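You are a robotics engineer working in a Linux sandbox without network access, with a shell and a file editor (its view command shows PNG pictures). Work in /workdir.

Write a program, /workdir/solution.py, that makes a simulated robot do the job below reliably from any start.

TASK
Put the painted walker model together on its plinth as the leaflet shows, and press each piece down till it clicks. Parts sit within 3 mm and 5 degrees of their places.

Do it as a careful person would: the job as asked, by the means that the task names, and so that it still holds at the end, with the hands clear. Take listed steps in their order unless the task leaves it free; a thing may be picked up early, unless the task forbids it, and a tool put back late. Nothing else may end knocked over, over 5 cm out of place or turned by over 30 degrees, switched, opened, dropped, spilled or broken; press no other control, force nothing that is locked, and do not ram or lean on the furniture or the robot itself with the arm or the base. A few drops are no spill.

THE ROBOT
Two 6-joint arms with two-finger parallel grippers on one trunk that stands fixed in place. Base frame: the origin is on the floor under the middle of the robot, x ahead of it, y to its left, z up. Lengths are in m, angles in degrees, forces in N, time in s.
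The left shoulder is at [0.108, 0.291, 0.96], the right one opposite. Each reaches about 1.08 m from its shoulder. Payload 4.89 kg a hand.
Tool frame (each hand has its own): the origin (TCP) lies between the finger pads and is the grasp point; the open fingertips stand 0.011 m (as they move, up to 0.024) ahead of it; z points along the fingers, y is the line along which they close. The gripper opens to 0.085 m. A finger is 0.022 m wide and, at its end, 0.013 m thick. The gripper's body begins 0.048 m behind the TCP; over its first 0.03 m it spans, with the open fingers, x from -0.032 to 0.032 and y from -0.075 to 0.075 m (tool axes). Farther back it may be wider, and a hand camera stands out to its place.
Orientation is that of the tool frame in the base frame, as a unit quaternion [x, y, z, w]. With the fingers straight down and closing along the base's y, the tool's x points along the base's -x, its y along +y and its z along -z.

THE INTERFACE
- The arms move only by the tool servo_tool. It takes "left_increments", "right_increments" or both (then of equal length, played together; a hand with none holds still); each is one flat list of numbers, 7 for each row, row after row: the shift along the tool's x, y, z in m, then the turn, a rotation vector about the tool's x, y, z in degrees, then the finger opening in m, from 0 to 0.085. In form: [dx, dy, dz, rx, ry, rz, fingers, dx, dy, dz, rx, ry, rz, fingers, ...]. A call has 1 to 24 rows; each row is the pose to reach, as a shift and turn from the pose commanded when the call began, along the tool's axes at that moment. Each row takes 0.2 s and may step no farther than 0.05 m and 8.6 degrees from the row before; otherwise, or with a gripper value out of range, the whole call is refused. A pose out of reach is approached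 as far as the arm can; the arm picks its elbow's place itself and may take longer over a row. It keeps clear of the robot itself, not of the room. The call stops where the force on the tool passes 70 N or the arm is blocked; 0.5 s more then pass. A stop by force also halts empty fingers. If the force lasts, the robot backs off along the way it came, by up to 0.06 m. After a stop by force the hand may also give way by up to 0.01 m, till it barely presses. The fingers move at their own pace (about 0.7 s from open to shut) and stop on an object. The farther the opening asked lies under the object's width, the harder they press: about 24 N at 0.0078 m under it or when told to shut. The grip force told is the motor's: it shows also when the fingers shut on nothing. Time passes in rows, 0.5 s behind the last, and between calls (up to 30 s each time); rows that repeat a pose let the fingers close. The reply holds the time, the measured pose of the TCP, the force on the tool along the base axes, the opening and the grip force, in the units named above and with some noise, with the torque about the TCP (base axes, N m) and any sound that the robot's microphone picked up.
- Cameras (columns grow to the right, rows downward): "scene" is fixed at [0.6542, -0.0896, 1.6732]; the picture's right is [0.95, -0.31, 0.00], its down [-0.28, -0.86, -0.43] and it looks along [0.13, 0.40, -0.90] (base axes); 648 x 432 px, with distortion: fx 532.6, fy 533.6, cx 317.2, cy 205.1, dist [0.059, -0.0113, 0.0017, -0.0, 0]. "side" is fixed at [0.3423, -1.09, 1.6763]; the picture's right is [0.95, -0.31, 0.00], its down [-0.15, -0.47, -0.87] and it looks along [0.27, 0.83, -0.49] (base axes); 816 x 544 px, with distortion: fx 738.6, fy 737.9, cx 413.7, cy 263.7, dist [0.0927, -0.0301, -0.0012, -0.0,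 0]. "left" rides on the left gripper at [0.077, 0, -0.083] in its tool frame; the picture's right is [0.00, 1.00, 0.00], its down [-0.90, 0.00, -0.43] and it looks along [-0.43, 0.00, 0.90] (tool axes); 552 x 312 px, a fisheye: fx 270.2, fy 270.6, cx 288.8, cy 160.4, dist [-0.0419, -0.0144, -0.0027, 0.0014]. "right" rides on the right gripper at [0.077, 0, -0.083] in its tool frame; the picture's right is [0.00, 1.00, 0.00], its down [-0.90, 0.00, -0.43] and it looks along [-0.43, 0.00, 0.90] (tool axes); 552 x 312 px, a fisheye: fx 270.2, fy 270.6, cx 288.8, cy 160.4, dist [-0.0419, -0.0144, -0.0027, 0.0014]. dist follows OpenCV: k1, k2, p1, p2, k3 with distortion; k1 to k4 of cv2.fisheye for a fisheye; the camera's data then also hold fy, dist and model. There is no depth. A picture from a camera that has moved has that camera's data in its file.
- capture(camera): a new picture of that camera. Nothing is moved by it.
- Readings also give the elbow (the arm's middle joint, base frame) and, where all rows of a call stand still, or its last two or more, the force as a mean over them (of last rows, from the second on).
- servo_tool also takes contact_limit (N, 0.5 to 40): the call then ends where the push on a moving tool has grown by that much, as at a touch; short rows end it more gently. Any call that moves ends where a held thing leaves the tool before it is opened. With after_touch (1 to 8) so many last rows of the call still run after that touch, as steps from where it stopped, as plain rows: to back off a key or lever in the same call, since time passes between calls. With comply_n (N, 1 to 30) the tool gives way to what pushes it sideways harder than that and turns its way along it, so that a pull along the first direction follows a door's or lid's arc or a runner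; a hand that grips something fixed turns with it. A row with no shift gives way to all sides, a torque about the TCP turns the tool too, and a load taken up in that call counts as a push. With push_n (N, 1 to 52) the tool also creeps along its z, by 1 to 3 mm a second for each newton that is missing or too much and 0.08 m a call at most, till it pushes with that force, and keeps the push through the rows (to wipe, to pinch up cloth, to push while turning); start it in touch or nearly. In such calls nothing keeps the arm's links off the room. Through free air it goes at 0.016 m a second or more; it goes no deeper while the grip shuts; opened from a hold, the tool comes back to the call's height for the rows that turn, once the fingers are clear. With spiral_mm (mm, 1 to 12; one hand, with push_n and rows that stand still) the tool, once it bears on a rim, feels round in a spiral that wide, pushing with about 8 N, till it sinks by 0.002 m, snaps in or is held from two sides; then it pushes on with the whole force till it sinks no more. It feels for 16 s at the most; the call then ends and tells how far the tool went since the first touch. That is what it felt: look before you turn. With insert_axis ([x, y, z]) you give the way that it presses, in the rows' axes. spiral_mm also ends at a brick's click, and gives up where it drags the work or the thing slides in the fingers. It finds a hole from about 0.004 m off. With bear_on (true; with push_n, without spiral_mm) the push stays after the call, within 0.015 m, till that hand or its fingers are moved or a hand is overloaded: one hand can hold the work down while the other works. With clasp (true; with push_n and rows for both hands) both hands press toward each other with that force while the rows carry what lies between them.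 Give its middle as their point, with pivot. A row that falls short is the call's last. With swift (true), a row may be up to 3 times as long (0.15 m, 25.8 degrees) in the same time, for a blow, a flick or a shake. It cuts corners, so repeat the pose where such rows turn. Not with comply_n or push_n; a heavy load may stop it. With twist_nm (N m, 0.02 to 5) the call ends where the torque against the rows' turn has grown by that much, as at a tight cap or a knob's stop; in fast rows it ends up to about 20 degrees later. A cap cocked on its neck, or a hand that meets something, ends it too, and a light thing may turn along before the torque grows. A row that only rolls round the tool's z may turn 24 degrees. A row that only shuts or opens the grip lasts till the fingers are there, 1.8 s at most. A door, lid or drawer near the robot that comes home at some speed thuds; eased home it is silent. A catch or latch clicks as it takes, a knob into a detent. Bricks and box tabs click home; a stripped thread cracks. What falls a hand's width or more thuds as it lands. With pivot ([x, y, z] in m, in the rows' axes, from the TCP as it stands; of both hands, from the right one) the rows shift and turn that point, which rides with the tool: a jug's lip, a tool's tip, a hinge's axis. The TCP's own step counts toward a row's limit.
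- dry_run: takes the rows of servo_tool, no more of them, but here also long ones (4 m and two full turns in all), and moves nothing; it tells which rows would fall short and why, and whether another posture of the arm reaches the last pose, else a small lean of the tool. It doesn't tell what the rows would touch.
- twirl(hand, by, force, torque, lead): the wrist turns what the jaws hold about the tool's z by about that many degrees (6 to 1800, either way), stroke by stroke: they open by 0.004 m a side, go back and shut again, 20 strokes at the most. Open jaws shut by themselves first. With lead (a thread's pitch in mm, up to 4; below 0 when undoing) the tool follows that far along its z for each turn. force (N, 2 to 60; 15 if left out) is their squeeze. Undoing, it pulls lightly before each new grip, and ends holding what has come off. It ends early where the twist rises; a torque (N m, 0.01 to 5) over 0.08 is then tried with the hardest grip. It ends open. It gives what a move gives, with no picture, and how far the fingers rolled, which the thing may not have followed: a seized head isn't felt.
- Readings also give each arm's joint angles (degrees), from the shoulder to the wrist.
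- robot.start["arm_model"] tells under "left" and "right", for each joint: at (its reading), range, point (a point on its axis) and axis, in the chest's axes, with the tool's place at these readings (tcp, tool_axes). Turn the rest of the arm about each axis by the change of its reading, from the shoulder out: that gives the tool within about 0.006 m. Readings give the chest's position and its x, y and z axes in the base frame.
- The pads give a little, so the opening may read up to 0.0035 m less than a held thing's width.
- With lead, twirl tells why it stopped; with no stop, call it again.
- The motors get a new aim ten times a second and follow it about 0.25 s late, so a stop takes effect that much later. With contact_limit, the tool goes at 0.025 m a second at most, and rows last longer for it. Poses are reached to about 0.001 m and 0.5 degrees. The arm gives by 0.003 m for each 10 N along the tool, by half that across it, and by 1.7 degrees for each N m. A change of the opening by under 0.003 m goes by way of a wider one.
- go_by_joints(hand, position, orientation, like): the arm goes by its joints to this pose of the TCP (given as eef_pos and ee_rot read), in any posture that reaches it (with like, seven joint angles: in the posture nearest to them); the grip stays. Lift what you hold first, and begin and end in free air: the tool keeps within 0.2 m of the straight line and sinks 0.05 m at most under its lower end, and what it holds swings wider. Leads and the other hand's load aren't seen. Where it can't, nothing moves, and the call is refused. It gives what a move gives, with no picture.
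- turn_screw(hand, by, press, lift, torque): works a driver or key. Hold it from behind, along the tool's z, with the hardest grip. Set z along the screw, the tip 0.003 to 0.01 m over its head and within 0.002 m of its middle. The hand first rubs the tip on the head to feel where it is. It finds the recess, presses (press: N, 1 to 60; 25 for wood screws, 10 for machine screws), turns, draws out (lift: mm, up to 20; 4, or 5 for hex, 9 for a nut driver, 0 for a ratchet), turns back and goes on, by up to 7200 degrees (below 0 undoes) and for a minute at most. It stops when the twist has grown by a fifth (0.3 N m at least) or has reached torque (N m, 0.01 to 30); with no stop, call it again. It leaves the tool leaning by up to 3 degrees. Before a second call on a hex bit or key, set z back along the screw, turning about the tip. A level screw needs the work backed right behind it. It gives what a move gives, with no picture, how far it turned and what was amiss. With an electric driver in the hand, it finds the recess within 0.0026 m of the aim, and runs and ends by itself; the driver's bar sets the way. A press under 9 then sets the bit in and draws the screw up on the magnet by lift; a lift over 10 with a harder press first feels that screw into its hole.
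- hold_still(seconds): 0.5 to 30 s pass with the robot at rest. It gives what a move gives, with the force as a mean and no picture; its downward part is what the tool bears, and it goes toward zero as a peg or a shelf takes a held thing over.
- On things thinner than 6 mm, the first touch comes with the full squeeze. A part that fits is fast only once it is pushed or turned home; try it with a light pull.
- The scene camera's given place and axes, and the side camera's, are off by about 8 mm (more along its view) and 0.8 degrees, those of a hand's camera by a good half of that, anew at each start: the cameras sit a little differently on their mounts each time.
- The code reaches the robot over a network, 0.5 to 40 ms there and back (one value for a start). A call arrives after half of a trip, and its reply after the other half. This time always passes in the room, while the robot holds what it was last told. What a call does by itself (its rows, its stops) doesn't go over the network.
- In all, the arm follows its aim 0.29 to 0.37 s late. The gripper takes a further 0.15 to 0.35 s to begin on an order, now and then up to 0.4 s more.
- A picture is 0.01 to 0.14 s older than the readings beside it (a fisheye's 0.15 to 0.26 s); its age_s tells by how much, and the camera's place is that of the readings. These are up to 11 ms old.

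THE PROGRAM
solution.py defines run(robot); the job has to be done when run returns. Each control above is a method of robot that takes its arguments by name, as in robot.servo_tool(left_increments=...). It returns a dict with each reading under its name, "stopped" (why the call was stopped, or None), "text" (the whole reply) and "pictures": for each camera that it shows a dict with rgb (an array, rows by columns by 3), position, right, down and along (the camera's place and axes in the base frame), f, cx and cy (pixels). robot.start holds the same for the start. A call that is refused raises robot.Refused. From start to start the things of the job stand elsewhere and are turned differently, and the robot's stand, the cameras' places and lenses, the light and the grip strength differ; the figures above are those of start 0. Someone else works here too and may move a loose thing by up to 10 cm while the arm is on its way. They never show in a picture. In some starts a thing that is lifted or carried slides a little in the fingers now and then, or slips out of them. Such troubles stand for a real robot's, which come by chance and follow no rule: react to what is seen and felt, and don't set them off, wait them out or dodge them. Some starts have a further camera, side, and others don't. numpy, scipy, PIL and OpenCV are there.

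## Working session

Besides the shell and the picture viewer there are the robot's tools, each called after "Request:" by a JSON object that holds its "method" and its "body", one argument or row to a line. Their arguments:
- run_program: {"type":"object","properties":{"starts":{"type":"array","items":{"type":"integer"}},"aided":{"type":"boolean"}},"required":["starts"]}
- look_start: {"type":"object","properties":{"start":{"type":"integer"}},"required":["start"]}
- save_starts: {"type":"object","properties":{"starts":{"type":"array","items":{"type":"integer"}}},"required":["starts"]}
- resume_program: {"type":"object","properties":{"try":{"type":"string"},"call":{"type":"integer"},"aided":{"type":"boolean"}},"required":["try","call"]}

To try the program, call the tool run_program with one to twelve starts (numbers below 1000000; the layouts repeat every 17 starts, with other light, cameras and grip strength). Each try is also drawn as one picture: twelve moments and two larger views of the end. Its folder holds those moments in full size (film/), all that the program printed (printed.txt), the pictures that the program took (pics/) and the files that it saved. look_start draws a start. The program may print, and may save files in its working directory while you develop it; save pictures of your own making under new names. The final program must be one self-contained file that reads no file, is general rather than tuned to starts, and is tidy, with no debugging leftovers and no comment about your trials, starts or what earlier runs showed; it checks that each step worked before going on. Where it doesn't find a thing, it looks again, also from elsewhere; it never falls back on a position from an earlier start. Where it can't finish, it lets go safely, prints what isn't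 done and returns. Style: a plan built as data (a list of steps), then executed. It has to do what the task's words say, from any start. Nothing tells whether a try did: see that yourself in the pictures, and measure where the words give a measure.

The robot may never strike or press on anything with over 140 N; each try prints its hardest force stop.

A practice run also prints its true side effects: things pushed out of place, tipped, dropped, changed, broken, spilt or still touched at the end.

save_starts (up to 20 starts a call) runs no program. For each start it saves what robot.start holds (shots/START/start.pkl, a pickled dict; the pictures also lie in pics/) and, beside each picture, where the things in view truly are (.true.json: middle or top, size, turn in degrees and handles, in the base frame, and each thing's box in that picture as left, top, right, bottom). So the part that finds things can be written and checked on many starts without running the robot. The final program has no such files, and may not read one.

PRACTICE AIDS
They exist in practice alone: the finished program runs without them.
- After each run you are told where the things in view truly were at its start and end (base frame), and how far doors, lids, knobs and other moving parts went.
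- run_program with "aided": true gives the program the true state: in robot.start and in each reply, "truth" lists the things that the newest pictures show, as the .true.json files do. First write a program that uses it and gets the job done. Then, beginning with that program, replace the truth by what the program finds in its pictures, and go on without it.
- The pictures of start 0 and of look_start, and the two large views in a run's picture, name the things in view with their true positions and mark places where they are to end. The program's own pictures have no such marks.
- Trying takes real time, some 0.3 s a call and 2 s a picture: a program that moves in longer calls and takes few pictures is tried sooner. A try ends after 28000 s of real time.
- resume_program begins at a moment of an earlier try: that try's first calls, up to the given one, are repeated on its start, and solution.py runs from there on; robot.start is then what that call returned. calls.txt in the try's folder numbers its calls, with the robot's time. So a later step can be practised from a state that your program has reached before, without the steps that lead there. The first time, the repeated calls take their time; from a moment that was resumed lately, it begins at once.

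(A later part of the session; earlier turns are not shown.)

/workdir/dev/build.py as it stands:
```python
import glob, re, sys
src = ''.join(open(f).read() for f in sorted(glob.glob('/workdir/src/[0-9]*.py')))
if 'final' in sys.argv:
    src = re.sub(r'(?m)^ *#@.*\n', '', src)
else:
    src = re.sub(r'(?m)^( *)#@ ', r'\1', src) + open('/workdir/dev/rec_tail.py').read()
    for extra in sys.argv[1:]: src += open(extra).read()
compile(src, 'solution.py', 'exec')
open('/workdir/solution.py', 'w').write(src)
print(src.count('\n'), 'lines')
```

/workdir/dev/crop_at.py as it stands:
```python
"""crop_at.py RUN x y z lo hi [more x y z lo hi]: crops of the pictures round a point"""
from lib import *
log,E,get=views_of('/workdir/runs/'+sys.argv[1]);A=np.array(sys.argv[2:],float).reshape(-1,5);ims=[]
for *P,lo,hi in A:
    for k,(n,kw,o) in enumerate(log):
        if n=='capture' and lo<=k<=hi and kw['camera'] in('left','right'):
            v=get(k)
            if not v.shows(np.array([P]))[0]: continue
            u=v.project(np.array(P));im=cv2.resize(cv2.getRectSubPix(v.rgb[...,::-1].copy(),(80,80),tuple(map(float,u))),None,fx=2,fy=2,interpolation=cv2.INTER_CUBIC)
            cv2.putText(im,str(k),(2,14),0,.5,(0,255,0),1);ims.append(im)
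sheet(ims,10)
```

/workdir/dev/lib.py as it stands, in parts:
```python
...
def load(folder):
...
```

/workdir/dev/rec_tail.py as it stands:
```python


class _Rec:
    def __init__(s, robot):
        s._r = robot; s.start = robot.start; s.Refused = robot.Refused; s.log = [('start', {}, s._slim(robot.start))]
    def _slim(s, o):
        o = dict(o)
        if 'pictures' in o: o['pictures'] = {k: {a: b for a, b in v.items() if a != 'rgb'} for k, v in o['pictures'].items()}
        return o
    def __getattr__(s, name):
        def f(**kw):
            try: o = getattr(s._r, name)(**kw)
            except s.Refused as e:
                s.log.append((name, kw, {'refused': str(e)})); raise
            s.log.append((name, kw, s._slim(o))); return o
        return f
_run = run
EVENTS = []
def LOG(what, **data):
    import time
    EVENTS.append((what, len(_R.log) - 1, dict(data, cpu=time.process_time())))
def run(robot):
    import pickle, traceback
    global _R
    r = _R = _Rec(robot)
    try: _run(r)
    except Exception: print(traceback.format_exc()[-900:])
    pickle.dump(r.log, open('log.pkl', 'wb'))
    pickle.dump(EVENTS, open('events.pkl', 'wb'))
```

```bash
cd /workdir/dev; export OMP_NUM_THREADS=1 OPENBLAS_NUM_THREADS=1; for s in 3 9 21 14; do echo == $s; cat ../runs/030_start$s/printed.txt | tail -3; timeout 100 python3 ev.py 030_start$s faked,slipped,stillheld,bump,missed,blocked | cut -c1-150; done; timeout 100 python3 ev.py 030_start9 plan,slipped,stillheld,released,found 45 | cut -c1-170 | head -60
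```

```text
== 3
67 faked row=14
67 slipped tool=(810.7 190.3 875.7) sounds=
68 stillheld width=20.2
== 9
59 faked row=8
59 slipped tool=(740.1 346.8 866.9) sounds=
60 stillheld width=17.6
102 faked row=9
102 slipped tool=(712.1 207.0 904.3) sounds=
103 stillheld width=20.0
143 slipped tool=(842.7 420.1 872.2) sounds=
168 missed tool=(843.9 452.5 765.5) take=(843.9 451.5 763.4) force=(1.0 -0.6 0.7)
207 faked row=9
207 slipped tool=(834.3 393.2 861.2) sounds=
208 stillheld width=21.9
294 faked row=10
294 slipped tool=(842.5 386.9 917.7) sounds=
295 stillheld width=41.8
348 faked row=12
348 slipped tool=(875.7 279.8 933.1) sounds=
349 stillheld width=25.4
394 faked row=9
394 slipped tool=(826.0 260.7 908.0) sounds=
395 stillheld width=13.8
532 faked row=14
532 slipped tool=(888.7 104.4 963.1) sounds=
577 faked row=17
577 slipped tool=(739.1 274.1 949.2) sounds=
578 stillheld width=27.3
== 21
83 faked row=15
83 slipped tool=(819.2 254.0 853.3) sounds=
84 stillheld width=17.8
128 faked row=14
128 slipped tool=(857.4 222.0 889.7) sounds=
129 stillheld width=20.1
267 faked row=14
267 slipped tool=(888.3 271.6 971.3) sounds=
268 stillheld width=13.0
336 faked row=12
336 slipped tool=(876.8 74.2 953.1) sounds=
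337 stillheld width=20.0
441 faked row=12
441 slipped tool=(773.3 234.5 935.8) sounds=
442 stillheld width=27.5
== 14
140 faked row=17
140 slipped tool=(836.6 233.8 858.0) sounds=
141 stillheld width=25.4
207 faked row=7
207 slipped tool=(673.1 50.8 941.8) sounds=
208 stillheld width=13.2
343 faked row=8
343 slipped tool=(684.4 99.7 963.5) sounds=
344 stillheld width=33.9
50 released tool=(907.0 219.4 779.6) force=(-0.1 0.9 0.6)
52 plan name=red leg fitting=True tilt=0.0 left=0.0 at=(730.1 425.5 740.8) to=(746.9 296.4 763.0) cost=2.4
59 slipped tool=(740.1 346.8 866.9) sounds=
60 stillheld width=17.6
64 released tool=(730.1 425.1 792.1) force=(-0.1 -0.1 -0.8)
77 found red leg 0.50 at (730.1 425.0 740.8) tilt 0 ['0.18@0', '0.06@1', '0.04@9']
77 plan name=red leg fitting=True tilt=0.0 left=0.0 at=(730.1 425.0 740.8) to=(746.9 296.4 763.0) cost=2.4
92 released tool=(746.5 295.1 814.4) force=(-0.3 -0.2 -0.3)
95 plan name=yellow leg fitting=True tilt=0.0 left=0.0 at=(684.0 159.3 740.8) to=(743.9 255.7 763.0) cost=6.4
102 slipped tool=(712.1 207.0 904.3) sounds=
103 stillheld width=20.0
107 released tool=(681.4 157.0 785.5) force=(-1.4 -0.1 0.6)
120 found yellow leg 0.56 at (683.9 157.3 740.8) tilt 0 ['0.26@0', '0.06@1', '0.05@2']
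120 plan name=yellow leg fitting=True tilt=0.0 left=0.0 at=(683.9 157.3 740.8) to=(743.9 255.7 763.0) cost=6.2
134 released tool=(741.9 256.1 805.9) force=(-0.8 -0.5 -0.2)
137 plan name=hip block fitting=True tilt=0.0 left=0.0 at=(845.5 424.0 740.8) to=(744.5 275.7 821.2) cost=1.6
143 slipped tool=(842.7 420.1 872.2) sounds=
163 found hip block 0.71 at (837.1 432.2 751.4) tilt 90 ['0.71@0', '0.70@0', '0.70@0']
163 plan name=hip block fitting=False tilt=89.9 left=1.9 at=(837.1 432.2 751.4) to=(831.6 416.6 741.2) cost=7.1
187 found hip block 0.69 at (866.1 488.5 751.0) tilt 90 ['0.69@0', '0.69@0', '0.69@0']
187 plan name=hip block fitting=False tilt=90.1 left=0.0 at=(866.1 488.5 751.0) to=(878.0 444.3 740.8) cost=6.5
199 released tool=(870.7 455.7 766.6) force=(0.4 1.2 -0.4)
201 plan name=hip block fitting=True tilt=0.0 left=0.0 at=(878.0 444.3 740.8) to=(744.5 275.7 821.2) cost=1.4
207 slipped tool=(834.3 393.2 861.2) sounds=
208 stillheld width=21.9
212 released tool=(877.4 443.9 766.7) force=(0.1 -0.4 -0.2)
233 found hip block 0.71 at (877.6 444.2 740.8) tilt 0 ['0.71@0', '0.71@0', '0.71@0']
233 plan name=hip block fitting=True tilt=0.0 left=0.0 at=(877.6 444.2 740.8) to=(744.5 275.7 821.2) cost=1.4
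250 released tool=(744.6 275.3 846.3) force=(0.3 0.5 -0.5)
253 plan name=torso fitting=True tilt=0.0 left=0.0 at=(999.9 170.3 740.8) to=(743.8 275.4 839.3) cost=6.3
270 released tool=(744.1 271.3 879.2) force=(0.5 0.3 -0.4)
273 plan name=engine fitting=False tilt=0.0 left=0.0 at=(874.2 274.1 740.8) to=(860.0 414.3 740.8) cost=4.6
286 released tool=(855.7 414.3 769.5) force=(-0.3 -0.2 -0.1)
288 plan name=engine fitting=True tilt=0.0 left=0.0 at=(860.0 414.3 740.8) to=(771.9 273.5 845.3) cost=1.2
294 slipped tool=(842.5 386.9 917.7) sounds=
295 stillheld width=41.8
299 released tool=(859.7 417.6 768.4) force=(-0.2 0.2 -0.9)
320 found engine 0.78 at (860.0 414.8 740.8) tilt 0 ['0.79@25', '0.79@25', '0.79@25']
320 plan name=engine fitting=True tilt=0.0 left=0.0 at=(860.0 414.8 740.8) to=(771.9 273.5 845.3) cost=1.2
338 released tool=(775.5 273.3 872.8) force=(0.7 0.0 0.4)
341 plan name=cockpit fitting=True tilt=0.0 left=0.0 at=(929.1 280.6 740.8) to=(711.8 276.2 845.3) cost=3.2
348 slipped tool=(875.7 279.8 933.1) sounds=
349 stillheld width=25.4
353 released tool=(930.2 278.5 769.3) force=(0.4 -1.3 -0.4)
370 found cockpit 0.71 at (929.4 281.2 740.8) tilt 0 ['0.71@0', '0.71@0', '0.71@0']
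370 plan name=cockpit fitting=True tilt=0.0 left=0.0 at=(929.4 281.2 740.8) to=(711.8 276.2 845.3) cost=3.2
385 released tool=(709.7 276.0 872.4) force=(0.3 0.3 0.0)
388 plan name=exhaust pipe fitting=True tilt=0.0 left=0.0 at=(913.2 218.0 740.8) to=(770.0 285.5 871.1) cost=0.4
394 slipped tool=(826.0 260.7 908.0) sounds=
395 stillheld width=13.8
399 released tool=(912.8 218.1 777.7) force=(0.3 0.0 0.3)
412 found exhaust pipe 0.65 at (912.8 218.2 740.8) tilt 0 ['0.28@193', '0.27@193', '0.27@194']
412 plan name=exhaust pipe fitting=True tilt=0.0 left=0.0 at=(912.8 218.2 740.8) to=(770.0 285.5 871.1) cost=0.4
427 released tool=(769.7 285.6 907.9) force=(0.1 0.3 -0.1)
430 plan name=exhaust pipe fitting=True tilt=0.0 left=0.1 at=(690.1 96.9 740.8) to=(768.8 261.7 871.1) cost=6.3
446 released tool=(770.0 261.2 907.6) force=(-0.7 -0.3 0.0)
449 plan name=drill arm fitting=True tilt=0.0 left=0.1 at=(835.4 147.7 740.8) to=(742.6 318.2 821.3) cost=5.4
472 released tool=(743.0 318.2 880.9) force=(0.1 1.0 -0.1)
475 plan name=claw arm fitting=True tilt=0.0 left=0.1 at=(899.4 339.6 740.8) to=(738.9 231.1 821.3) cost=5.5
490 released tool=(738.6 231.7 881.4) force=(-0.3 0.0 -0.5)
```

```bash
cd /workdir/dev; export OMP_NUM_THREADS=1 OPENBLAS_NUM_THREADS=1; timeout 100 python3 ev.py 030_start9 "" 160 200 | grep -v looked | cut -c1-200; python3 - <<'E'
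from lib import *
L=pickle.load(open('/workdir/runs/030_start9/log.pkl','rb'))
for i in range(163,172):
    n,kw,r=L[i]
    if n=='servo_tool': print(i,len(kw['left_increments'])//7,r['left_eef_pos'],r['left_contact_force'],r['left_grip_width'],(r['stopped'] or '')[:60],[l for l in r['text'].splitlines() if l.startswith('heard')])
    else: print(i,n,[t for t in r['truth'] if 'hip' in t['name']])
E
timeout 100 python3 crop_at.py 030_start9 845 450 750 160 175
```

```text
163 found hip block 0.71 at (837.1 432.2 751.4) tilt 90 ['0.71@0', '0.70@0', '0.70@0']
163 plan name=hip block fitting=False tilt=89.9 left=1.9 at=(837.1 432.2 751.4) to=(831.6 416.6 741.2) cost=7.1
165 pregrasp hip block [-0.1 0.0 0.7 |-0.0 -0.1 0.0] r 0.70/0.71 cost 7.1 open 80 lean 24 left
167 closed w 0.0/62.4 [-0.1 -0.2 -2.8 |0.1 0.3 0.3] F(-2.5 0.9 7.9)
168 missed tool=(843.9 452.5 765.5) take=(843.9 451.5 763.4) force=(1.0 -0.6 0.7)
179 neighbour claw arm [-0.1 0.1 -0.0 |0.0 -0.0 0.0] r 0.58/0.63
179 neighbour red dome [-0.1 0.1 -0.0 |-0.0 0.0 1.0] r 0.83/0.84
179 neighbour radar dish [-0.3 0.2 -0.0 |0.0 -0.0 -0.4] r 0.67/0.54
187 found hip block 0.69 at (866.1 488.5 751.0) tilt 90 ['0.69@0', '0.69@0', '0.69@0']
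187 plan name=hip block fitting=False tilt=90.1 left=0.0 at=(866.1 488.5 751.0) to=(878.0 444.3 740.8) cost=6.5
189 pregrasp hip block [0.0 -0.0 0.3 |0.0 0.4 0.0] r 0.65/0.69 cost 6.5 open 80 lean 35 left
191 closed w 59.8/62.4 [-0.7 0.4 -0.4 |0.0 -0.4 0.0] F(0.1 -0.7 0.8)
192 inhand [-0.1 0.2 -0.3 |0.5 -0.7 0.2]
195 hover hold d(0.0 0.1 0.0) turn(0.0 -0.6 -0.0) r 0.77 w 59.8
197 setdown tool=(870.8 455.8 766.6) leave=(871.3 455.7 762.2) force=(0.0 0.1 0.9)
199 released tool=(870.7 455.7 766.6) force=(0.4 1.2 -0.4)
163 capture [{'name': 'hip block', 'centre': [0.841, 0.443, 0.751], 'size': [0.06, 0.022, 0.025], 'yaw': -20.0, 'tilt': 90, 'foot_top_z': [0.74, 0.762]}]
164 12 [0.8527, 0.4755, 0.8234] [-0.1, -0.5, -0.4] 0.0808  []
165 capture [{'name': 'hip block', 'centre': [0.841, 0.443, 0.751], 'size': [0.06, 0.022, 0.025], 'yaw': -20.0, 'tilt': 90, 'foot_top_z': [0.74, 0.762]}]
166 15 [0.8439, 0.4519, 0.7632] [0.5, -0.1, -0.7] 0.0808  []
167 5 [0.8441, 0.4525, 0.766] [-2.5, 0.9, 7.9] 0.0  []
168 5 [0.8439, 0.4525, 0.7655] [1.0, -0.6, 0.7] 0.0804  []
169 7 [0.8528, 0.4761, 0.82] [0.3, 0.5, -0.5] 0.0804  []
170 14 [0.8734, 0.4543, 0.9115] [-0.1, 0.6, 0.3] 0.0804  []
171 capture [{'name': 'hip block', 'centre': [0.872, 0.499, 0.751], 'size': [0.06, 0.022, 0.025], 'yaw': -28.0, 'tilt': 90, 'foot_top_z': [0.74, 0.762]}]
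```

View /workdir/v/a.png

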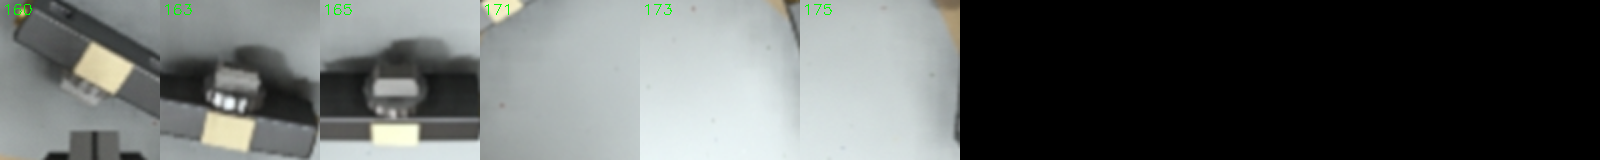

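```bash
cd /workdir/dev; python3 build.py final; cp ../solution.py final_031.py; rm -rf src_031; cp -r ../src src_031; awk 'length>120' ../solution.py | wc -l; grep -n "LOG\|#@\|open(\|pickle\|truth" ../solution.py; python3 -m pyflakes ../solution.py 2>&1 | head; diff final_027.py final_031.py
```

```text
1840 lines
0
python3.13: No module named pyflakes
665c665,666
<     """From 0 to 1: how much these tones look like the paint, on a top (1) or on a side (0)."""
---
>     """From 0 to 1: how much these tones look like the paint, on a top (1) or on a side (0).
>     A side is darker, and may take a warm glow from a wooden table."""
666a668,669
>     redder, yellower = tone[0] - red, tone[1] - yellow
>     glow = np.clip(0.4 * redder + 0.8 * yellower, 0, np.float32(18 - 12 * facing_up ** 2))
668c671
<     return np.exp(-0.5 * (((tone[0] - red) / red_spread) ** 2 + ((tone[1] - yellow) / yellow_spread) ** 2
---
>     return np.exp(-0.5 * (((redder - glow / 2) / red_spread) ** 2 + ((yellower - glow) / yellow_spread) ** 2
898c901
<     """The part has left the fingers."""
---
>     """The part has left the fingers, or has turned in them."""
1082,1084c1085,1088
< def pinches(kind, T, ways, slack):
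<     """The same as `handholds` for a part at any pose, closing along any of these ways. The pads
<     meet it opposite each other, to within `slack`."""
---
> def pinches(kind, T, level, ways, slack, depths=(8,)):
>     """The same as `handholds` for a part at any pose over a table at this level, closing along any
>     of these ways, with the tips so deep past its middle. The pads meet it opposite each other, to
>     within `slack`."""
1086,1087c1090,1091
<     floor = lowest(kind.shape, T) + 1.5
<     for way, lean, along in itertools.product(ways, LEANS, (-12, -6, 0, 8, 16)):
---
>     floor = max(lowest(kind.shape, T), level) + 1.5
>     for way, lean, along, depth in itertools.product(ways, LEANS, (-12, -6, 0, 8, 16), depths):
1089c1093
<         tips = pose(centroid + along * T[:3, 2], np.c_[x, way, np.cross(x, way)]) @ turn(lean * Y) @ pose(8 * Z)
---
>         tips = pose(centroid + along * T[:3, 2], np.c_[x, way, np.cross(x, way)]) @ turn(lean * Y) @ pose(depth * Z)
1303c1307
<         holds = list(handholds(kind, T) if stands(T) else pinches(kind, T, hinges(kind, T), 4))
---
>         holds = list(handholds(kind, T) if stands(T) else pinches(kind, T, self.level, hinges(kind, T), 4))
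1312c1316
<         """The best way to lift a piece out of a tight place by any hold, and lay it down as it lay."""
---
>         """The best way to lift a piece from a tight or far place by any hold, and lay it down as it lay."""
1314c1318
<         holds = list(pinches(kind, T, compass(15), 9))
---
>         holds = list(pinches(kind, T, self.level, compass(15), 9, (8, -6)))
1416c1420
<     def go(self, arm, goal, land=True):
---
>     def go(self, arm, goal, land=True, margins=(14, 60)):
1419c1423
<         for margin in (14, 60):
---
>         for margin in margins:
1634a1639
>         take = raised(take, max(self.room.level + 1 - lowest(gripper(int(grasp.width)), take), 0))
1726a1732,1742
>     def empty_hand(self, piece, grasp):
>         """After a slip: a part that has only turned in the fingers is laid down where it was taken."""
>         arm = grasp.arm
>         piece.lose(arm.tool[:3, 3])
>         arm.move(arm.within_reach(raised(arm.tool, 40)), rest=2)
>         if arm.width > 1.5:
>             self.go(arm, arm.within_reach(raised(grasp.take, 60)), margins=(45, 60))
>             arm.move(grasp.take, pace=4, contact_limit=3)
>             self.let_go(arm, grasp.opening)
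>             piece.lose(grasp.take[:3, 3])
> 
1746,1747c1762
<             piece.lose(arm.tool[:3, 3])
<             arm.move(arm.within_reach(raised(arm.tool, 40)))
---
>             self.empty_hand(piece, grasp)
```

Request:
{"method": "run_program", "body": {
  "starts": [1053,1054,1055,1056,1057,1058,1059,1060,1061,1062,1063,1064]
}}

```text
start 1053: the program ran to its end; ended at 723 s after 322 calls; force stops 0; side effects: none; picture: runs/031_start1053/film.png
truly, at the start (base frame, m): walker plinth middle [0.694, 0.281, 0.763], turned -86.0 degrees; red leg middle [0.93, 0.418, 0.772], turned -70.0 degrees; yellow leg middle [0.843, 0.109, 0.772], turned -153.0 degrees; hip block middle [0.859, 0.509, 0.752], turned -103.0 degrees; green torso middle [0.832, 0.311, 0.762], turned -150.0 degrees; cream cockpit middle [0.722, 0.515, 0.756], turned 15.0 degrees; black engine middle [0.829, 0.169, 0.756], turned -134.0 degrees; copper exhaust pipe middle [0.697, 0.068, 0.759], turned 152.0 degrees; copper exhaust pipe middle [0.732, 0.161, 0.759], turned 54.0 degrees; drill arm middle [0.933, 0.338, 0.769], turned -21.0 degrees; red shoulder dome middle [0.707, 0.416, 0.748], turned 116.0 degrees; claw arm middle [0.913, 0.2, 0.769], turned 130.0 degrees; yellow shoulder dome middle [0.906, 0.068, 0.748], turned -133.0 degrees; white signal pod middle [0.666, 0.163, 0.751], turned 72.0 degrees; radar dish middle [0.791, 0.435, 0.75], turned -5.0 degrees; round battlement middle [0.678, 0.01, 0.749], turned -90.0 degrees
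truly, at the end (base frame, m): walker plinth middle [0.693, 0.281, 0.763], turned -85.0 degrees; red leg middle [0.689, 0.301, 0.795], turned -86.0 degrees; yellow leg middle [0.693, 0.261, 0.795], turned -85.0 degrees; hip block middle [0.694, 0.281, 0.833], turned 95.0 degrees; green torso middle [0.694, 0.281, 0.861], turned -85.0 degrees; cream cockpit middle [0.664, 0.278, 0.861], turned -85.0 degrees; black engine middle [0.723, 0.284, 0.861], turned 95.0 degrees; copper exhaust pipe middle [0.724, 0.272, 0.889], turned 33.0 degrees; copper exhaust pipe middle [0.722, 0.296, 0.889], turned 12.0 degrees; drill arm middle [0.668, 0.322, 0.85], turned -85.0 degrees; red shoulder dome middle [0.69, 0.325, 0.881], turned 14.0 degrees; claw arm middle [0.676, 0.236, 0.85], turned -86.0 degrees; yellow shoulder dome middle [0.698, 0.237, 0.881], turned 152.0 degrees; white signal pod middle [0.694, 0.281, 0.888], turned 95.0 degrees; radar dish middle [0.694, 0.281, 0.902], turned -19.0 degrees; cork holder middle [0.3, 0.775, 0.868], turned 0.0 degrees

start 1054: the program ran to its end; ended at 690 s after 311 calls; force stops 0; side effects: none; picture: runs/031_start1054/film.png
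truly, at the start (base frame, m): walker plinth middle [0.717, 0.225, 0.763], turned -89.0 degrees; red leg middle [0.669, 0.335, 0.772], turned -179.0 degrees; yellow leg middle [0.692, 0.042, 0.772], turned -37.0 degrees; hip block middle [0.968, 0.401, 0.752], turned -32.0 degrees; green torso middle [0.941, 0.23, 0.762], turned -62.0 degrees; cream cockpit middle [0.769, 0.352, 0.756], turned -165.0 degrees; black engine middle [0.88, 0.043, 0.756], turned 163.0 degrees; copper exhaust pipe middle [0.795, 0.075, 0.759], turned 160.0 degrees; copper exhaust pipe middle [0.905, 0.144, 0.759], turned -112.0 degrees; drill arm middle [0.874, 0.483, 0.769], turned 127.0 degrees; red shoulder dome middle [0.83, 0.371, 0.748], turned -166.0 degrees; claw arm middle [0.838, 0.174, 0.769], turned -31.0 degrees; yellow shoulder dome middle [0.788, 0.01, 0.748], turned 114.0 degrees; white signal pod middle [0.849, 0.293, 0.751], turned -62.0 degrees; radar dish middle [0.73, 0.446, 0.75], turned -137.0 degrees; round battlement middle [0.678, -0.04, 0.749], turned -90.0 degrees
truly, at the end (base frame, m): walker plinth middle [0.714, 0.223, 0.763], turned -89.0 degrees; red leg middle [0.711, 0.243, 0.795], turned -89.0 degrees; yellow leg middle [0.712, 0.203, 0.795], turned -89.0 degrees; hip block middle [0.715, 0.223, 0.833], turned -89.0 degrees; green torso middle [0.715, 0.223, 0.861], turned -89.0 degrees; cream cockpit middle [0.685, 0.223, 0.861], turned -89.0 degrees; black engine middle [0.744, 0.224, 0.861], turned 92.0 degrees; copper exhaust pipe middle [0.745, 0.212, 0.889], turned 87.0 degrees; copper exhaust pipe middle [0.744, 0.236, 0.889], turned -107.0 degrees; drill arm middle [0.692, 0.266, 0.85], turned -89.0 degrees; red shoulder dome middle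 [0.714, 0.267, 0.881], turned 105.0 degrees; claw arm middle [0.695, 0.179, 0.85], turned -88.0 degrees; yellow shoulder dome middle [0.716, 0.179, 0.881], turned 116.0 degrees; white signal pod middle [0.715, 0.223, 0.888], turned -89.0 degrees; radar dish middle [0.715, 0.223, 0.902], turned -151.0 degrees; extractor grille middle [0.3, 0.725, 0.827], turned 0.0 degrees

start 1055: the program ran to its end; ended at 789 s after 346 calls; force stops 0; side effects: none; picture: runs/031_start1055/film.png
truly, at the start (base frame, m): walker plinth middle [0.754, 0.276, 0.763], turned -91.0 degrees; red leg middle [0.737, 0.436, 0.772], turned 37.0 degrees; yellow leg middle [0.996, 0.247, 0.772], turned 162.0 degrees; hip block middle [0.8, 0.58, 0.752], turned -33.0 degrees; green torso middle [0.892, 0.361, 0.762], turned 166.0 degrees; cream cockpit middle [0.834, 0.505, 0.756], turned 159.0 degrees; black engine middle [0.808, 0.142, 0.756], turned -90.0 degrees; copper exhaust pipe middle [0.709, 0.11, 0.759], turned -43.0 degrees; copper exhaust pipe middle [0.807, 0.386, 0.759], turned 168.0 degrees; drill arm middle [0.892, 0.071, 0.769], turned 80.0 degrees; red shoulder dome middle [0.979, 0.319, 0.748], turned -90.0 degrees; claw arm middle [0.873, 0.208, 0.769], turned 65.0 degrees; yellow shoulder dome middle [0.683, 0.169, 0.748], turned -12.0 degrees; white signal pod middle [0.742, 0.158, 0.751], turned -30.0 degrees; radar dish middle [0.762, 0.514, 0.75], turned -62.0 degrees; portcullis middle [0.785, -0.064, 0.767], turned -90.0 degrees
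truly, at the end (base frame, m): walker plinth middle [0.751, 0.274, 0.763], turned -91.0 degrees; red leg middle [0.749, 0.294, 0.795], turned -90.0 degrees; yellow leg middle [0.749, 0.254, 0.795], turned -90.0 degrees; hip block middle [0.753, 0.274, 0.833], turned 89.0 degrees; green torso middle [0.752, 0.274, 0.861], turned -91.0 degrees; cream cockpit middle [0.722, 0.274, 0.861], turned -91.0 degrees; black engine middle [0.781, 0.273, 0.861], turned -91.0 degrees; copper exhaust pipe middle [0.781, 0.261, 0.889], turned -123.0 degrees; copper exhaust pipe middle [0.782, 0.285, 0.889], turned 168.0 degrees; drill arm middle [0.731, 0.317, 0.85], turned -91.0 degrees; red shoulder dome middle [0.753, 0.318, 0.881], turned 178.0 degrees; claw arm middle [0.73, 0.23, 0.85], turned -91.0 degrees; yellow shoulder dome middle [0.752, 0.23, 0.881], turned -30.0 degrees; white signal pod middle [0.753, 0.274, 0.888], turned -91.0 degrees; radar dish middle [0.753, 0.274, 0.902], turned -157.0 degrees; cork holder middle [0.35, 0.775, 0.868], turned 0.0 degrees

start 1056: the program ran to its end; ended at 696 s after 326 calls; force stops 0; side effects: none; picture: runs/031_start1056/film.png
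truly, at the start (base frame, m): walker plinth middle [0.712, 0.275, 0.763], turned -90.0 degrees; red leg middle [0.665, 0.464, 0.772], turned -21.0 degrees; yellow leg middle [0.879, 0.07, 0.772], turned 154.0 degrees; hip block middle [0.904, 0.513, 0.752], turned 24.0 degrees; green torso middle [0.835, 0.293, 0.762], turned -95.0 degrees; cream cockpit middle [0.898, 0.126, 0.756], turned 145.0 degrees; black engine middle [0.709, 0.093, 0.756], turned -116.0 degrees; copper exhaust pipe middle [0.623, 0.266, 0.759], turned 8.0 degrees; copper exhaust pipe middle [0.913, 0.202, 0.759], turned -73.0 degrees; drill arm middle [0.829, 0.416, 0.769], turned -140.0 degrees; red shoulder dome middle [0.753, 0.483, 0.748], turned -54.0 degrees; claw arm middle [0.94, 0.259, 0.769], turned 86.0 degrees; yellow shoulder dome middle [0.825, 0.162, 0.748], turned -138.0 degrees; white signal pod middle [0.776, 0.05, 0.751], turned 175.0 degrees; radar dish middle [0.718, 0.404, 0.75], turned 52.0 degrees; round battlement middle [0.678, 0.01, 0.749], turned -90.0 degrees
truly, at the end (base frame, m): walker plinth middle [0.709, 0.274, 0.763], turned -90.0 degrees; red leg middle [0.706, 0.294, 0.795], turned -91.0 degrees; yellow leg middle [0.706, 0.254, 0.795], turned -89.0 degrees; hip block middle [0.709, 0.274, 0.833], turned -90.0 degrees; green torso middle [0.709, 0.274, 0.861], turned -90.0 degrees; cream cockpit middle [0.679, 0.274, 0.861], turned -91.0 degrees; black engine middle [0.738, 0.274, 0.861], turned -90.0 degrees; copper exhaust pipe middle [0.738, 0.262, 0.889], turned 83.0 degrees; copper exhaust pipe middle [0.738, 0.286, 0.889], turned -15.0 degrees; drill arm middle [0.687, 0.318, 0.85], turned -90.0 degrees; red shoulder dome middle [0.709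, 0.318, 0.881], turned 18.0 degrees; claw arm middle [0.688, 0.23, 0.85], turned -90.0 degrees; yellow shoulder dome middle [0.709, 0.23, 0.881], turned 147.0 degrees; white signal pod middle [0.709, 0.274, 0.888], turned -90.0 degrees; radar dish middle [0.709, 0.274, 0.902], turned 21.0 degrees; cork holder middle [0.3, 0.775, 0.868], turned 0.0 degrees

start 1057: the program ran to its end; ended at 789 s after 342 calls; force stops 0; side effects: none; picture: runs/031_start1057/film.png
truly, at the start (base frame, m): walker plinth middle [0.711, 0.29, 0.763], turned -105.0 degrees; red leg middle [0.974, 0.297, 0.772], turned -22.0 degrees; yellow leg middle [0.971, 0.075, 0.772], turned -7.0 degrees; hip block middle [0.702, 0.459, 0.752], turned 32.0 degrees; green torso middle [0.863, 0.3, 0.762], turned -79.0 degrees; cream cockpit middle [0.88, 0.491, 0.756], turned -111.0 degrees; black engine middle [0.808, 0.105, 0.756], turned 94.0 degrees; copper exhaust pipe middle [0.736, 0.138, 0.759], turned -142.0 degrees; copper exhaust pipe middle [0.819, 0.162, 0.759], turned 68.0 degrees; drill arm middle [0.796, 0.445, 0.769], turned 93.0 degrees; red shoulder dome middle [0.972, 0.379, 0.748], turned 158.0 degrees; claw arm middle [0.931, 0.153, 0.769], turned 174.0 degrees; yellow shoulder dome middle [0.84, 0.213, 0.748], turned -153.0 degrees; white signal pod middle [0.653, 0.15, 0.751], turned 67.0 degrees; radar dish middle [0.75, 0.539, 0.75], turned -146.0 degrees; round battlement middle [0.678, 0.01, 0.749], turned -90.0 degrees
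truly, at the end (base frame, m): walker plinth middle [0.709, 0.29, 0.763], turned -105.0 degrees; red leg middle [0.712, 0.31, 0.795], turned -105.0 degrees; yellow leg middle [0.701, 0.272, 0.795], turned -105.0 degrees; hip block middle [0.71, 0.29, 0.833], turned 75.0 degrees; green torso middle [0.709, 0.29, 0.861], turned -105.0 degrees; cream cockpit middle [0.68, 0.298, 0.861], turned -106.0 degrees; black engine middle [0.738, 0.282, 0.861], turned -105.0 degrees; copper exhaust pipe middle [0.735, 0.27, 0.889], turned -51.0 degrees; copper exhaust pipe middle [0.741, 0.294, 0.889], turned 80.0 degrees; drill arm middle [0.7, 0.337, 0.85], turned -105.0 degrees; red shoulder dome middle [0.721, 0.332, 0.881], turned -127.0 degrees; claw arm middle [0.677, 0.253, 0.85], turned -106.0 degrees; yellow shoulder dome middle [0.698, 0.247, 0.881], turned -71.0 degrees; white signal pod middle [0.71, 0.29, 0.888], turned 75.0 degrees; radar dish middle [0.71, 0.29, 0.902], turned 136.0 degrees; red thumb nut middle [0.372, 0.775, 0.824], turned 0.0 degrees

start 1058: the program ran to its end; ended at 919 s after 399 calls; force stops 0; side effects: none; picture: runs/031_start1058/film.png
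truly, at the start (base frame, m): walker plinth middle [0.799, 0.179, 0.763], turned -83.0 degrees; red leg middle [1.05, 0.266, 0.772], turned 152.0 degrees; yellow leg middle [0.945, -0.03, 0.772], turned 33.0 degrees; hip block middle [0.811, 0.366, 0.752], turned -41.0 degrees; green torso middle [0.937, 0.172, 0.762], turned 19.0 degrees; cream cockpit middle [0.753, 0.444, 0.756], turned 0.0 degrees; black engine middle [0.798, 0.041, 0.756], turned -168.0 degrees; copper exhaust pipe middle [0.864, 0.067, 0.759], turned -27.0 degrees; copper exhaust pipe middle [1.072, 0.218, 0.759], turned -33.0 degrees; drill arm middle [0.93, 0.314, 0.769], turned 141.0 degrees; red shoulder dome middle [0.943, 0.44, 0.748], turned 171.0 degrees; claw arm middle [0.928, 0.064, 0.769], turned -175.0 degrees; yellow shoulder dome middle [0.823, -0.022, 0.748], turned -133.0 degrees; white signal pod middle [0.766, -0.009, 0.751], turned -21.0 degrees; radar dish middle [0.742, 0.307, 0.75], turned -91.0 degrees; cork holder middle [0.4, 0.675, 0.868], turned 0.0 degrees
truly, at the end (base frame, m): walker plinth middle [0.797, 0.179, 0.763], turned -83.0 degrees; red leg middle [0.792, 0.198, 0.795], turned -83.0 degrees; yellow leg middle [0.797, 0.159, 0.795], turned -83.0 degrees; hip block middle [0.798, 0.179, 0.833], turned -83.0 degrees; green torso middle [0.797, 0.179, 0.861], turned -83.0 degrees; cream cockpit middle [0.767, 0.175, 0.861], turned -82.0 degrees; black engine middle [0.826, 0.183, 0.861], turned 97.0 degrees; copper exhaust pipe middle [0.825, 0.195, 0.889], turned -22.0 degrees; copper exhaust pipe middle [0.828, 0.171, 0.889], turned -116.0 degrees; drill arm middle [0.77, 0.219, 0.85], turned -83.0 degrees; red shoulder dome middle [0.792, 0.223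, 0.881], turned 85.0 degrees; claw arm middle [0.782, 0.133, 0.85], turned -83.0 degrees; yellow shoulder dome middle [0.803, 0.135, 0.881], turned 159.0 degrees; white signal pod middle [0.798, 0.179, 0.888], turned -83.0 degrees; radar dish middle [0.798, 0.179, 0.902], turned -147.0 degrees; spray turntable middle [0.4, 0.675, 0.843], turned 0.0 degrees

start 1059: the program ran to its end; ended at 1393 s after 566 calls; force stops 0; side effects: cs side0 tipped; cs side0 was pushed out of place; picture: runs/031_start1059/film.png
truly, at the start (base frame, m): walker plinth middle [0.762, 0.275, 0.763], turned -90.0 degrees; red leg middle [0.946, 0.363, 0.772], turned 65.0 degrees; yellow leg middle [0.795, 0.137, 0.772], turned 15.0 degrees; hip block middle [0.735, 0.404, 0.752], turned -44.0 degrees; green torso middle [0.848, 0.421, 0.762], turned -32.0 degrees; cream cockpit middle [0.99, 0.491, 0.756], turned 103.0 degrees; black engine middle [1.016, 0.2, 0.756], turned -119.0 degrees; copper exhaust pipe middle [0.882, 0.14, 0.759], turned 4.0 degrees; copper exhaust pipe middle [0.682, 0.391, 0.759], turned -168.0 degrees; drill arm middle [0.726, 0.487, 0.769], turned 7.0 degrees; red shoulder dome middle [1.024, 0.413, 0.748], turned 107.0 degrees; claw arm middle [0.903, 0.246, 0.769], turned 115.0 degrees; yellow shoulder dome middle [0.879, 0.057, 0.748], turned -88.0 degrees; white signal pod middle [0.731, 0.091, 0.751], turned -149.0 degrees; radar dish middle [0.795, 0.558, 0.75], turned -83.0 degrees; round battlement middle [0.728, 0.01, 0.749], turned -90.0 degrees
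truly, at the end (base frame, m): walker plinth middle [0.756, 0.275, 0.763], turned -90.0 degrees; red leg middle [0.753, 0.295, 0.795], turned -91.0 degrees; yellow leg middle [0.753, 0.255, 0.795], turned -91.0 degrees; hip block middle [0.756, 0.275, 0.833], turned -90.0 degrees; green torso middle [0.756, 0.275, 0.861], turned -90.0 degrees; cream cockpit middle [0.726, 0.274, 0.861], turned -90.0 degrees; black engine middle [0.785, 0.275, 0.861], turned -90.0 degrees; copper exhaust pipe middle [0.785, 0.287, 0.889], turned 16.0 degrees; copper exhaust pipe middle [0.786, 0.263, 0.889], turned 162.0 degrees; drill arm middle [0.734, 0.318, 0.85], turned -90.0 degrees; red shoulder dome middle [0.756, 0.319, 0.881], turned 16.0 degrees; claw arm middle [0.735, 0.231, 0.85], turned -90.0 degrees; yellow shoulder dome middle [0.757, 0.231, 0.881], turned -102.0 degrees; white signal pod middle [0.756, 0.275, 0.888], turned -90.0 degrees; radar dish middle [0.756, 0.275, 0.902], turned -101.0 degrees; red thumb nut middle [0.422, 0.775, 0.824], turned 0.0 degrees

start 1060: the program ran to its end; ended at 982 s after 411 calls; force stops 0; side effects: none; picture: runs/031_start1060/film.png
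truly, at the start (base frame, m): walker plinth middle [0.712, 0.272, 0.763], turned -84.0 degrees; red leg middle [0.889, 0.473, 0.772], turned -29.0 degrees; yellow leg middle [0.951, 0.071, 0.772], turned 91.0 degrees; hip block middle [0.806, 0.46, 0.752], turned 26.0 degrees; green torso middle [0.839, 0.3, 0.762], turned -92.0 degrees; cream cockpit middle [0.719, 0.393, 0.756], turned 154.0 degrees; black engine middle [0.676, 0.153, 0.756], turned -10.0 degrees; copper exhaust pipe middle [0.861, 0.211, 0.759], turned 91.0 degrees; copper exhaust pipe middle [0.821, 0.395, 0.759], turned -43.0 degrees; drill arm middle [0.688, 0.519, 0.769], turned -155.0 degrees; red shoulder dome middle [0.938, 0.414, 0.748], turned 18.0 degrees; claw arm middle [0.759, 0.118, 0.769], turned -90.0 degrees; yellow shoulder dome middle [0.842, 0.06, 0.748], turned 179.0 degrees; white signal pod middle [0.765, 0.06, 0.751], turned 166.0 degrees; radar dish middle [0.796, 0.577, 0.75], turned -100.0 degrees; round battlement middle [0.678, 0.01, 0.749], turned -90.0 degrees
truly, at the end (base frame, m): walker plinth middle [0.711, 0.272, 0.763], turned -84.0 degrees; red leg middle [0.707, 0.292, 0.795], turned -84.0 degrees; yellow leg middle [0.711, 0.252, 0.795], turned -83.0 degrees; hip block middle [0.712, 0.272, 0.833], turned -84.0 degrees; green torso middle [0.712, 0.272, 0.861], turned -83.0 degrees; cream cockpit middle [0.682, 0.269, 0.861], turned -84.0 degrees; black engine middle [0.741, 0.276, 0.861], turned -83.0 degrees; copper exhaust pipe middle [0.74, 0.288, 0.889], turned 95.0 degrees; copper exhaust pipe middle [0.742, 0.264, 0.889], turned -135.0 degrees; drill arm middle [0.685, 0.313, 0.85], turned -84.0 degrees; red shoulder dome middle [0.707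, 0.316, 0.881], turned -72.0 degrees; claw arm middle [0.696, 0.226, 0.85], turned -83.0 degrees; yellow shoulder dome middle [0.717, 0.229, 0.881], turned 109.0 degrees; white signal pod middle [0.712, 0.272, 0.888], turned -84.0 degrees; radar dish middle [0.712, 0.272, 0.902], turned -30.0 degrees; cork holder middle [0.3, 0.775, 0.868], turned 0.0 degrees

start 1061: the program ran to its end; ended at 1147 s after 444 calls; force stops 0; side effects: none; picture: runs/031_start1061/film.png
truly, at the start (base frame, m): walker plinth middle [0.812, 0.175, 0.763], turned -90.0 degrees; red leg middle [0.894, 0.434, 0.772], turned -172.0 degrees; yellow leg middle [1.053, -0.021, 0.772], turned -85.0 degrees; hip block middle [0.808, 0.311, 0.752], turned 93.0 degrees; green torso middle [1.007, 0.173, 0.762], turned -18.0 degrees; cream cockpit middle [0.942, 0.384, 0.756], turned -137.0 degrees; black engine middle [0.757, 0.046, 0.756], turned 128.0 degrees; copper exhaust pipe middle [0.794, -0.042, 0.759], turned -102.0 degrees; copper exhaust pipe middle [0.862, -0.055, 0.759], turned 12.0 degrees; drill arm middle [0.948, 0.273, 0.769], turned -3.0 degrees; red shoulder dome middle [0.823, 0.038, 0.748], turned 0.0 degrees; claw arm middle [0.997, 0.046, 0.769], turned -27.0 degrees; yellow shoulder dome middle [0.878, -0.01, 0.748], turned -93.0 degrees; white signal pod middle [0.744, -0.023, 0.751], turned -152.0 degrees; radar dish middle [0.786, 0.39, 0.75], turned -177.0 degrees; round battlement middle [0.778, -0.09, 0.749], turned -90.0 degrees
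truly, at the end (base frame, m): walker plinth middle [0.808, 0.175, 0.763], turned -90.0 degrees; red leg middle [0.806, 0.195, 0.795], turned -91.0 degrees; yellow leg middle [0.806, 0.155, 0.795], turned -90.0 degrees; hip block middle [0.809, 0.175, 0.833], turned 91.0 degrees; green torso middle [0.808, 0.175, 0.861], turned -90.0 degrees; cream cockpit middle [0.778, 0.175, 0.861], turned -90.0 degrees; black engine middle [0.838, 0.175, 0.861], turned 91.0 degrees; copper exhaust pipe middle [0.838, 0.187, 0.889], turned -130.0 degrees; copper exhaust pipe middle [0.838, 0.163, 0.889], turned 179.0 degrees; drill arm middle [0.786, 0.218, 0.85], turned -90.0 degrees; red shoulder dome middle [0.809, 0.219, 0.881], turned -77.0 degrees; claw arm middle [0.788, 0.131, 0.85], turned -89.0 degrees; yellow shoulder dome middle [0.809, 0.131, 0.881], turned -111.0 degrees; white signal pod middle [0.809, 0.175, 0.888], turned -90.0 degrees; radar dish middle [0.809, 0.175, 0.902], turned 122.0 degrees; red thumb nut middle [0.472, 0.675, 0.824], turned 0.0 degrees

start 1062: the program ran to its end; ended at 959 s after 392 calls; force stops 0; side effects: none; picture: runs/031_start1062/film.png
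truly, at the start (base frame, m): walker plinth middle [0.728, 0.176, 0.763], turned -94.0 degrees; red leg middle [0.726, 0.039, 0.772], turned 70.0 degrees; yellow leg middle [0.834, 0.202, 0.772], turned 43.0 degrees; hip block middle [0.926, 0.307, 0.752], turned 83.0 degrees; green torso middle [0.938, 0.11, 0.762], turned 7.0 degrees; cream cockpit middle [0.747, 0.407, 0.756], turned -68.0 degrees; black engine middle [0.851, 0.3, 0.756], turned -8.0 degrees; copper exhaust pipe middle [0.664, 0.067, 0.759], turned 78.0 degrees; copper exhaust pipe middle [0.841, 0.053, 0.759], turned -145.0 degrees; drill arm middle [0.88, 0.398, 0.769], turned 25.0 degrees; red shoulder dome middle [0.65, 0.341, 0.748], turned 173.0 degrees; claw arm middle [0.953, 0.004, 0.769], turned 93.0 degrees; yellow shoulder dome middle [0.653, -0.024, 0.748], turned -160.0 degrees; white signal pod middle [0.843, 0.101, 0.751], turned 149.0 degrees; radar dish middle [0.777, 0.343, 0.75], turned -78.0 degrees; round battlement middle [0.678, -0.09, 0.749], turned -90.0 degrees
truly, at the end (base frame, m): walker plinth middle [0.726, 0.176, 0.763], turned -94.0 degrees; red leg middle [0.725, 0.197, 0.795], turned -95.0 degrees; yellow leg middle [0.723, 0.157, 0.795], turned -95.0 degrees; hip block middle [0.727, 0.176, 0.833], turned -94.0 degrees; green torso middle [0.727, 0.176, 0.861], turned -93.0 degrees; cream cockpit middle [0.697, 0.178, 0.861], turned -93.0 degrees; black engine middle [0.756, 0.175, 0.861], turned -93.0 degrees; copper exhaust pipe middle [0.755, 0.163, 0.889], turned -47.0 degrees; copper exhaust pipe middle [0.757, 0.187, 0.889], turned -168.0 degrees; drill arm middle [0.707, 0.221, 0.85], turned -93.0 degrees; red shoulder dome middle [0.73, 0.22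, 0.881], turned 77.0 degrees; claw arm middle [0.703, 0.134, 0.85], turned -94.0 degrees; yellow shoulder dome middle [0.724, 0.132, 0.881], turned 138.0 degrees; white signal pod middle [0.727, 0.176, 0.888], turned 86.0 degrees; radar dish middle [0.727, 0.176, 0.902], turned 132.0 degrees; extractor grille middle [0.3, 0.675, 0.827], turned 0.0 degrees

start 1063: the program ran to its end; ended at 768 s after 346 calls; force stops 0; side effects: none; picture: runs/031_start1063/film.png
truly, at the start (base frame, m): walker plinth middle [0.746, 0.276, 0.763], turned -93.0 degrees; red leg middle [0.727, 0.425, 0.772], turned -69.0 degrees; yellow leg middle [0.681, 0.158, 0.772], turned -59.0 degrees; hip block middle [0.846, 0.424, 0.752], turned -40.0 degrees; green torso middle [1.0, 0.17, 0.762], turned 161.0 degrees; cream cockpit middle [0.93, 0.281, 0.756], turned 46.0 degrees; black engine middle [0.874, 0.274, 0.756], turned -113.0 degrees; copper exhaust pipe middle [1.032, 0.294, 0.759], turned 51.0 degrees; copper exhaust pipe middle [0.69, 0.097, 0.759], turned -42.0 degrees; drill arm middle [0.814, 0.14, 0.769], turned -73.0 degrees; red shoulder dome middle [0.973, 0.484, 0.748], turned 61.0 degrees; claw arm middle [0.878, 0.34, 0.769], turned -91.0 degrees; yellow shoulder dome middle [0.81, 0.071, 0.748], turned 40.0 degrees; white signal pod middle [0.894, 0.103, 0.751], turned 31.0 degrees; radar dish middle [0.802, 0.502, 0.75], turned -158.0 degrees; round battlement middle [0.728, 0.01, 0.749], turned -90.0 degrees
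truly, at the end (base frame, m): walker plinth middle [0.744, 0.276, 0.763], turned -93.0 degrees; red leg middle [0.743, 0.296, 0.795], turned -94.0 degrees; yellow leg middle [0.741, 0.256, 0.795], turned -93.0 degrees; hip block middle [0.745, 0.276, 0.833], turned 87.0 degrees; green torso middle [0.744, 0.276, 0.861], turned -93.0 degrees; cream cockpit middle [0.714, 0.277, 0.861], turned -94.0 degrees; black engine middle [0.774, 0.274, 0.861], turned 87.0 degrees; copper exhaust pipe middle [0.775, 0.286, 0.889], turned 15.0 degrees; copper exhaust pipe middle [0.773, 0.262, 0.889], turned 62.0 degrees; drill arm middle [0.725, 0.32, 0.85], turned -92.0 degrees; red shoulder dome middle [0.747, 0.319, 0.881], turned 108.0 degrees; claw arm middle [0.721, 0.233, 0.85], turned -93.0 degrees; yellow shoulder dome middle [0.743, 0.232, 0.881], turned 8.0 degrees; white signal pod middle [0.745, 0.276, 0.888], turned 87.0 degrees; radar dish middle [0.745, 0.275, 0.902], turned 170.0 degrees; red thumb nut middle [0.422, 0.775, 0.824], turned 0.0 degrees

start 1064: the program ran to its end; ended at 933 s after 398 calls; force stops 0; side effects: none; picture: runs/031_start1064/film.png
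truly, at the start (base frame, m): walker plinth middle [0.704, 0.214, 0.763], turned -91.0 degrees; red leg middle [0.948, 0.341, 0.772], turned 75.0 degrees; yellow leg middle [0.672, 0.078, 0.772], turned 140.0 degrees; hip block middle [0.758, 0.389, 0.752], turned 172.0 degrees; green torso middle [0.84, 0.175, 0.762], turned -81.0 degrees; cream cockpit middle [0.836, 0.477, 0.756], turned 79.0 degrees; black engine middle [0.824, -0.019, 0.756], turned -166.0 degrees; copper exhaust pipe middle [0.959, 0.118, 0.759], turned -33.0 degrees; copper exhaust pipe middle [0.963, 0.186, 0.759], turned 48.0 degrees; drill arm middle [0.825, 0.319, 0.769], turned -92.0 degrees; red shoulder dome middle [0.916, 0.067, 0.748], turned -162.0 degrees; claw arm middle [0.93, -0.008, 0.769], turned -18.0 degrees; yellow shoulder dome middle [0.848, 0.053, 0.748], turned 48.0 degrees; white signal pod middle [0.723, 0.02, 0.751], turned 49.0 degrees; radar dish middle [0.751, 0.33, 0.75], turned 113.0 degrees; round battlement middle [0.678, -0.09, 0.749], turned -90.0 degrees
truly, at the end (base frame, m): walker plinth middle [0.703, 0.217, 0.763], turned -91.0 degrees; red leg middle [0.701, 0.237, 0.795], turned -91.0 degrees; yellow leg middle [0.7, 0.197, 0.795], turned -90.0 degrees; hip block middle [0.704, 0.217, 0.833], turned 89.0 degrees; green torso middle [0.704, 0.217, 0.861], turned -91.0 degrees; cream cockpit middle [0.674, 0.217, 0.861], turned -91.0 degrees; black engine middle [0.733, 0.216, 0.861], turned -90.0 degrees; copper exhaust pipe middle [0.733, 0.204, 0.889], turned 64.0 degrees; copper exhaust pipe middle [0.733, 0.228, 0.889], turned 46.0 degrees; drill arm middle [0.682, 0.26, 0.85], turned -91.0 degrees; red shoulder dome middle [0.705, 0.261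, 0.881], turned 73.0 degrees; claw arm middle [0.682, 0.173, 0.85], turned -90.0 degrees; yellow shoulder dome middle [0.704, 0.173, 0.881], turned -42.0 degrees; white signal pod middle [0.704, 0.217, 0.888], turned 89.0 degrees; radar dish middle [0.704, 0.217, 0.902], turned -173.0 degrees; red thumb nut middle [0.372, 0.675, 0.824], turned 0.0 degrees
```

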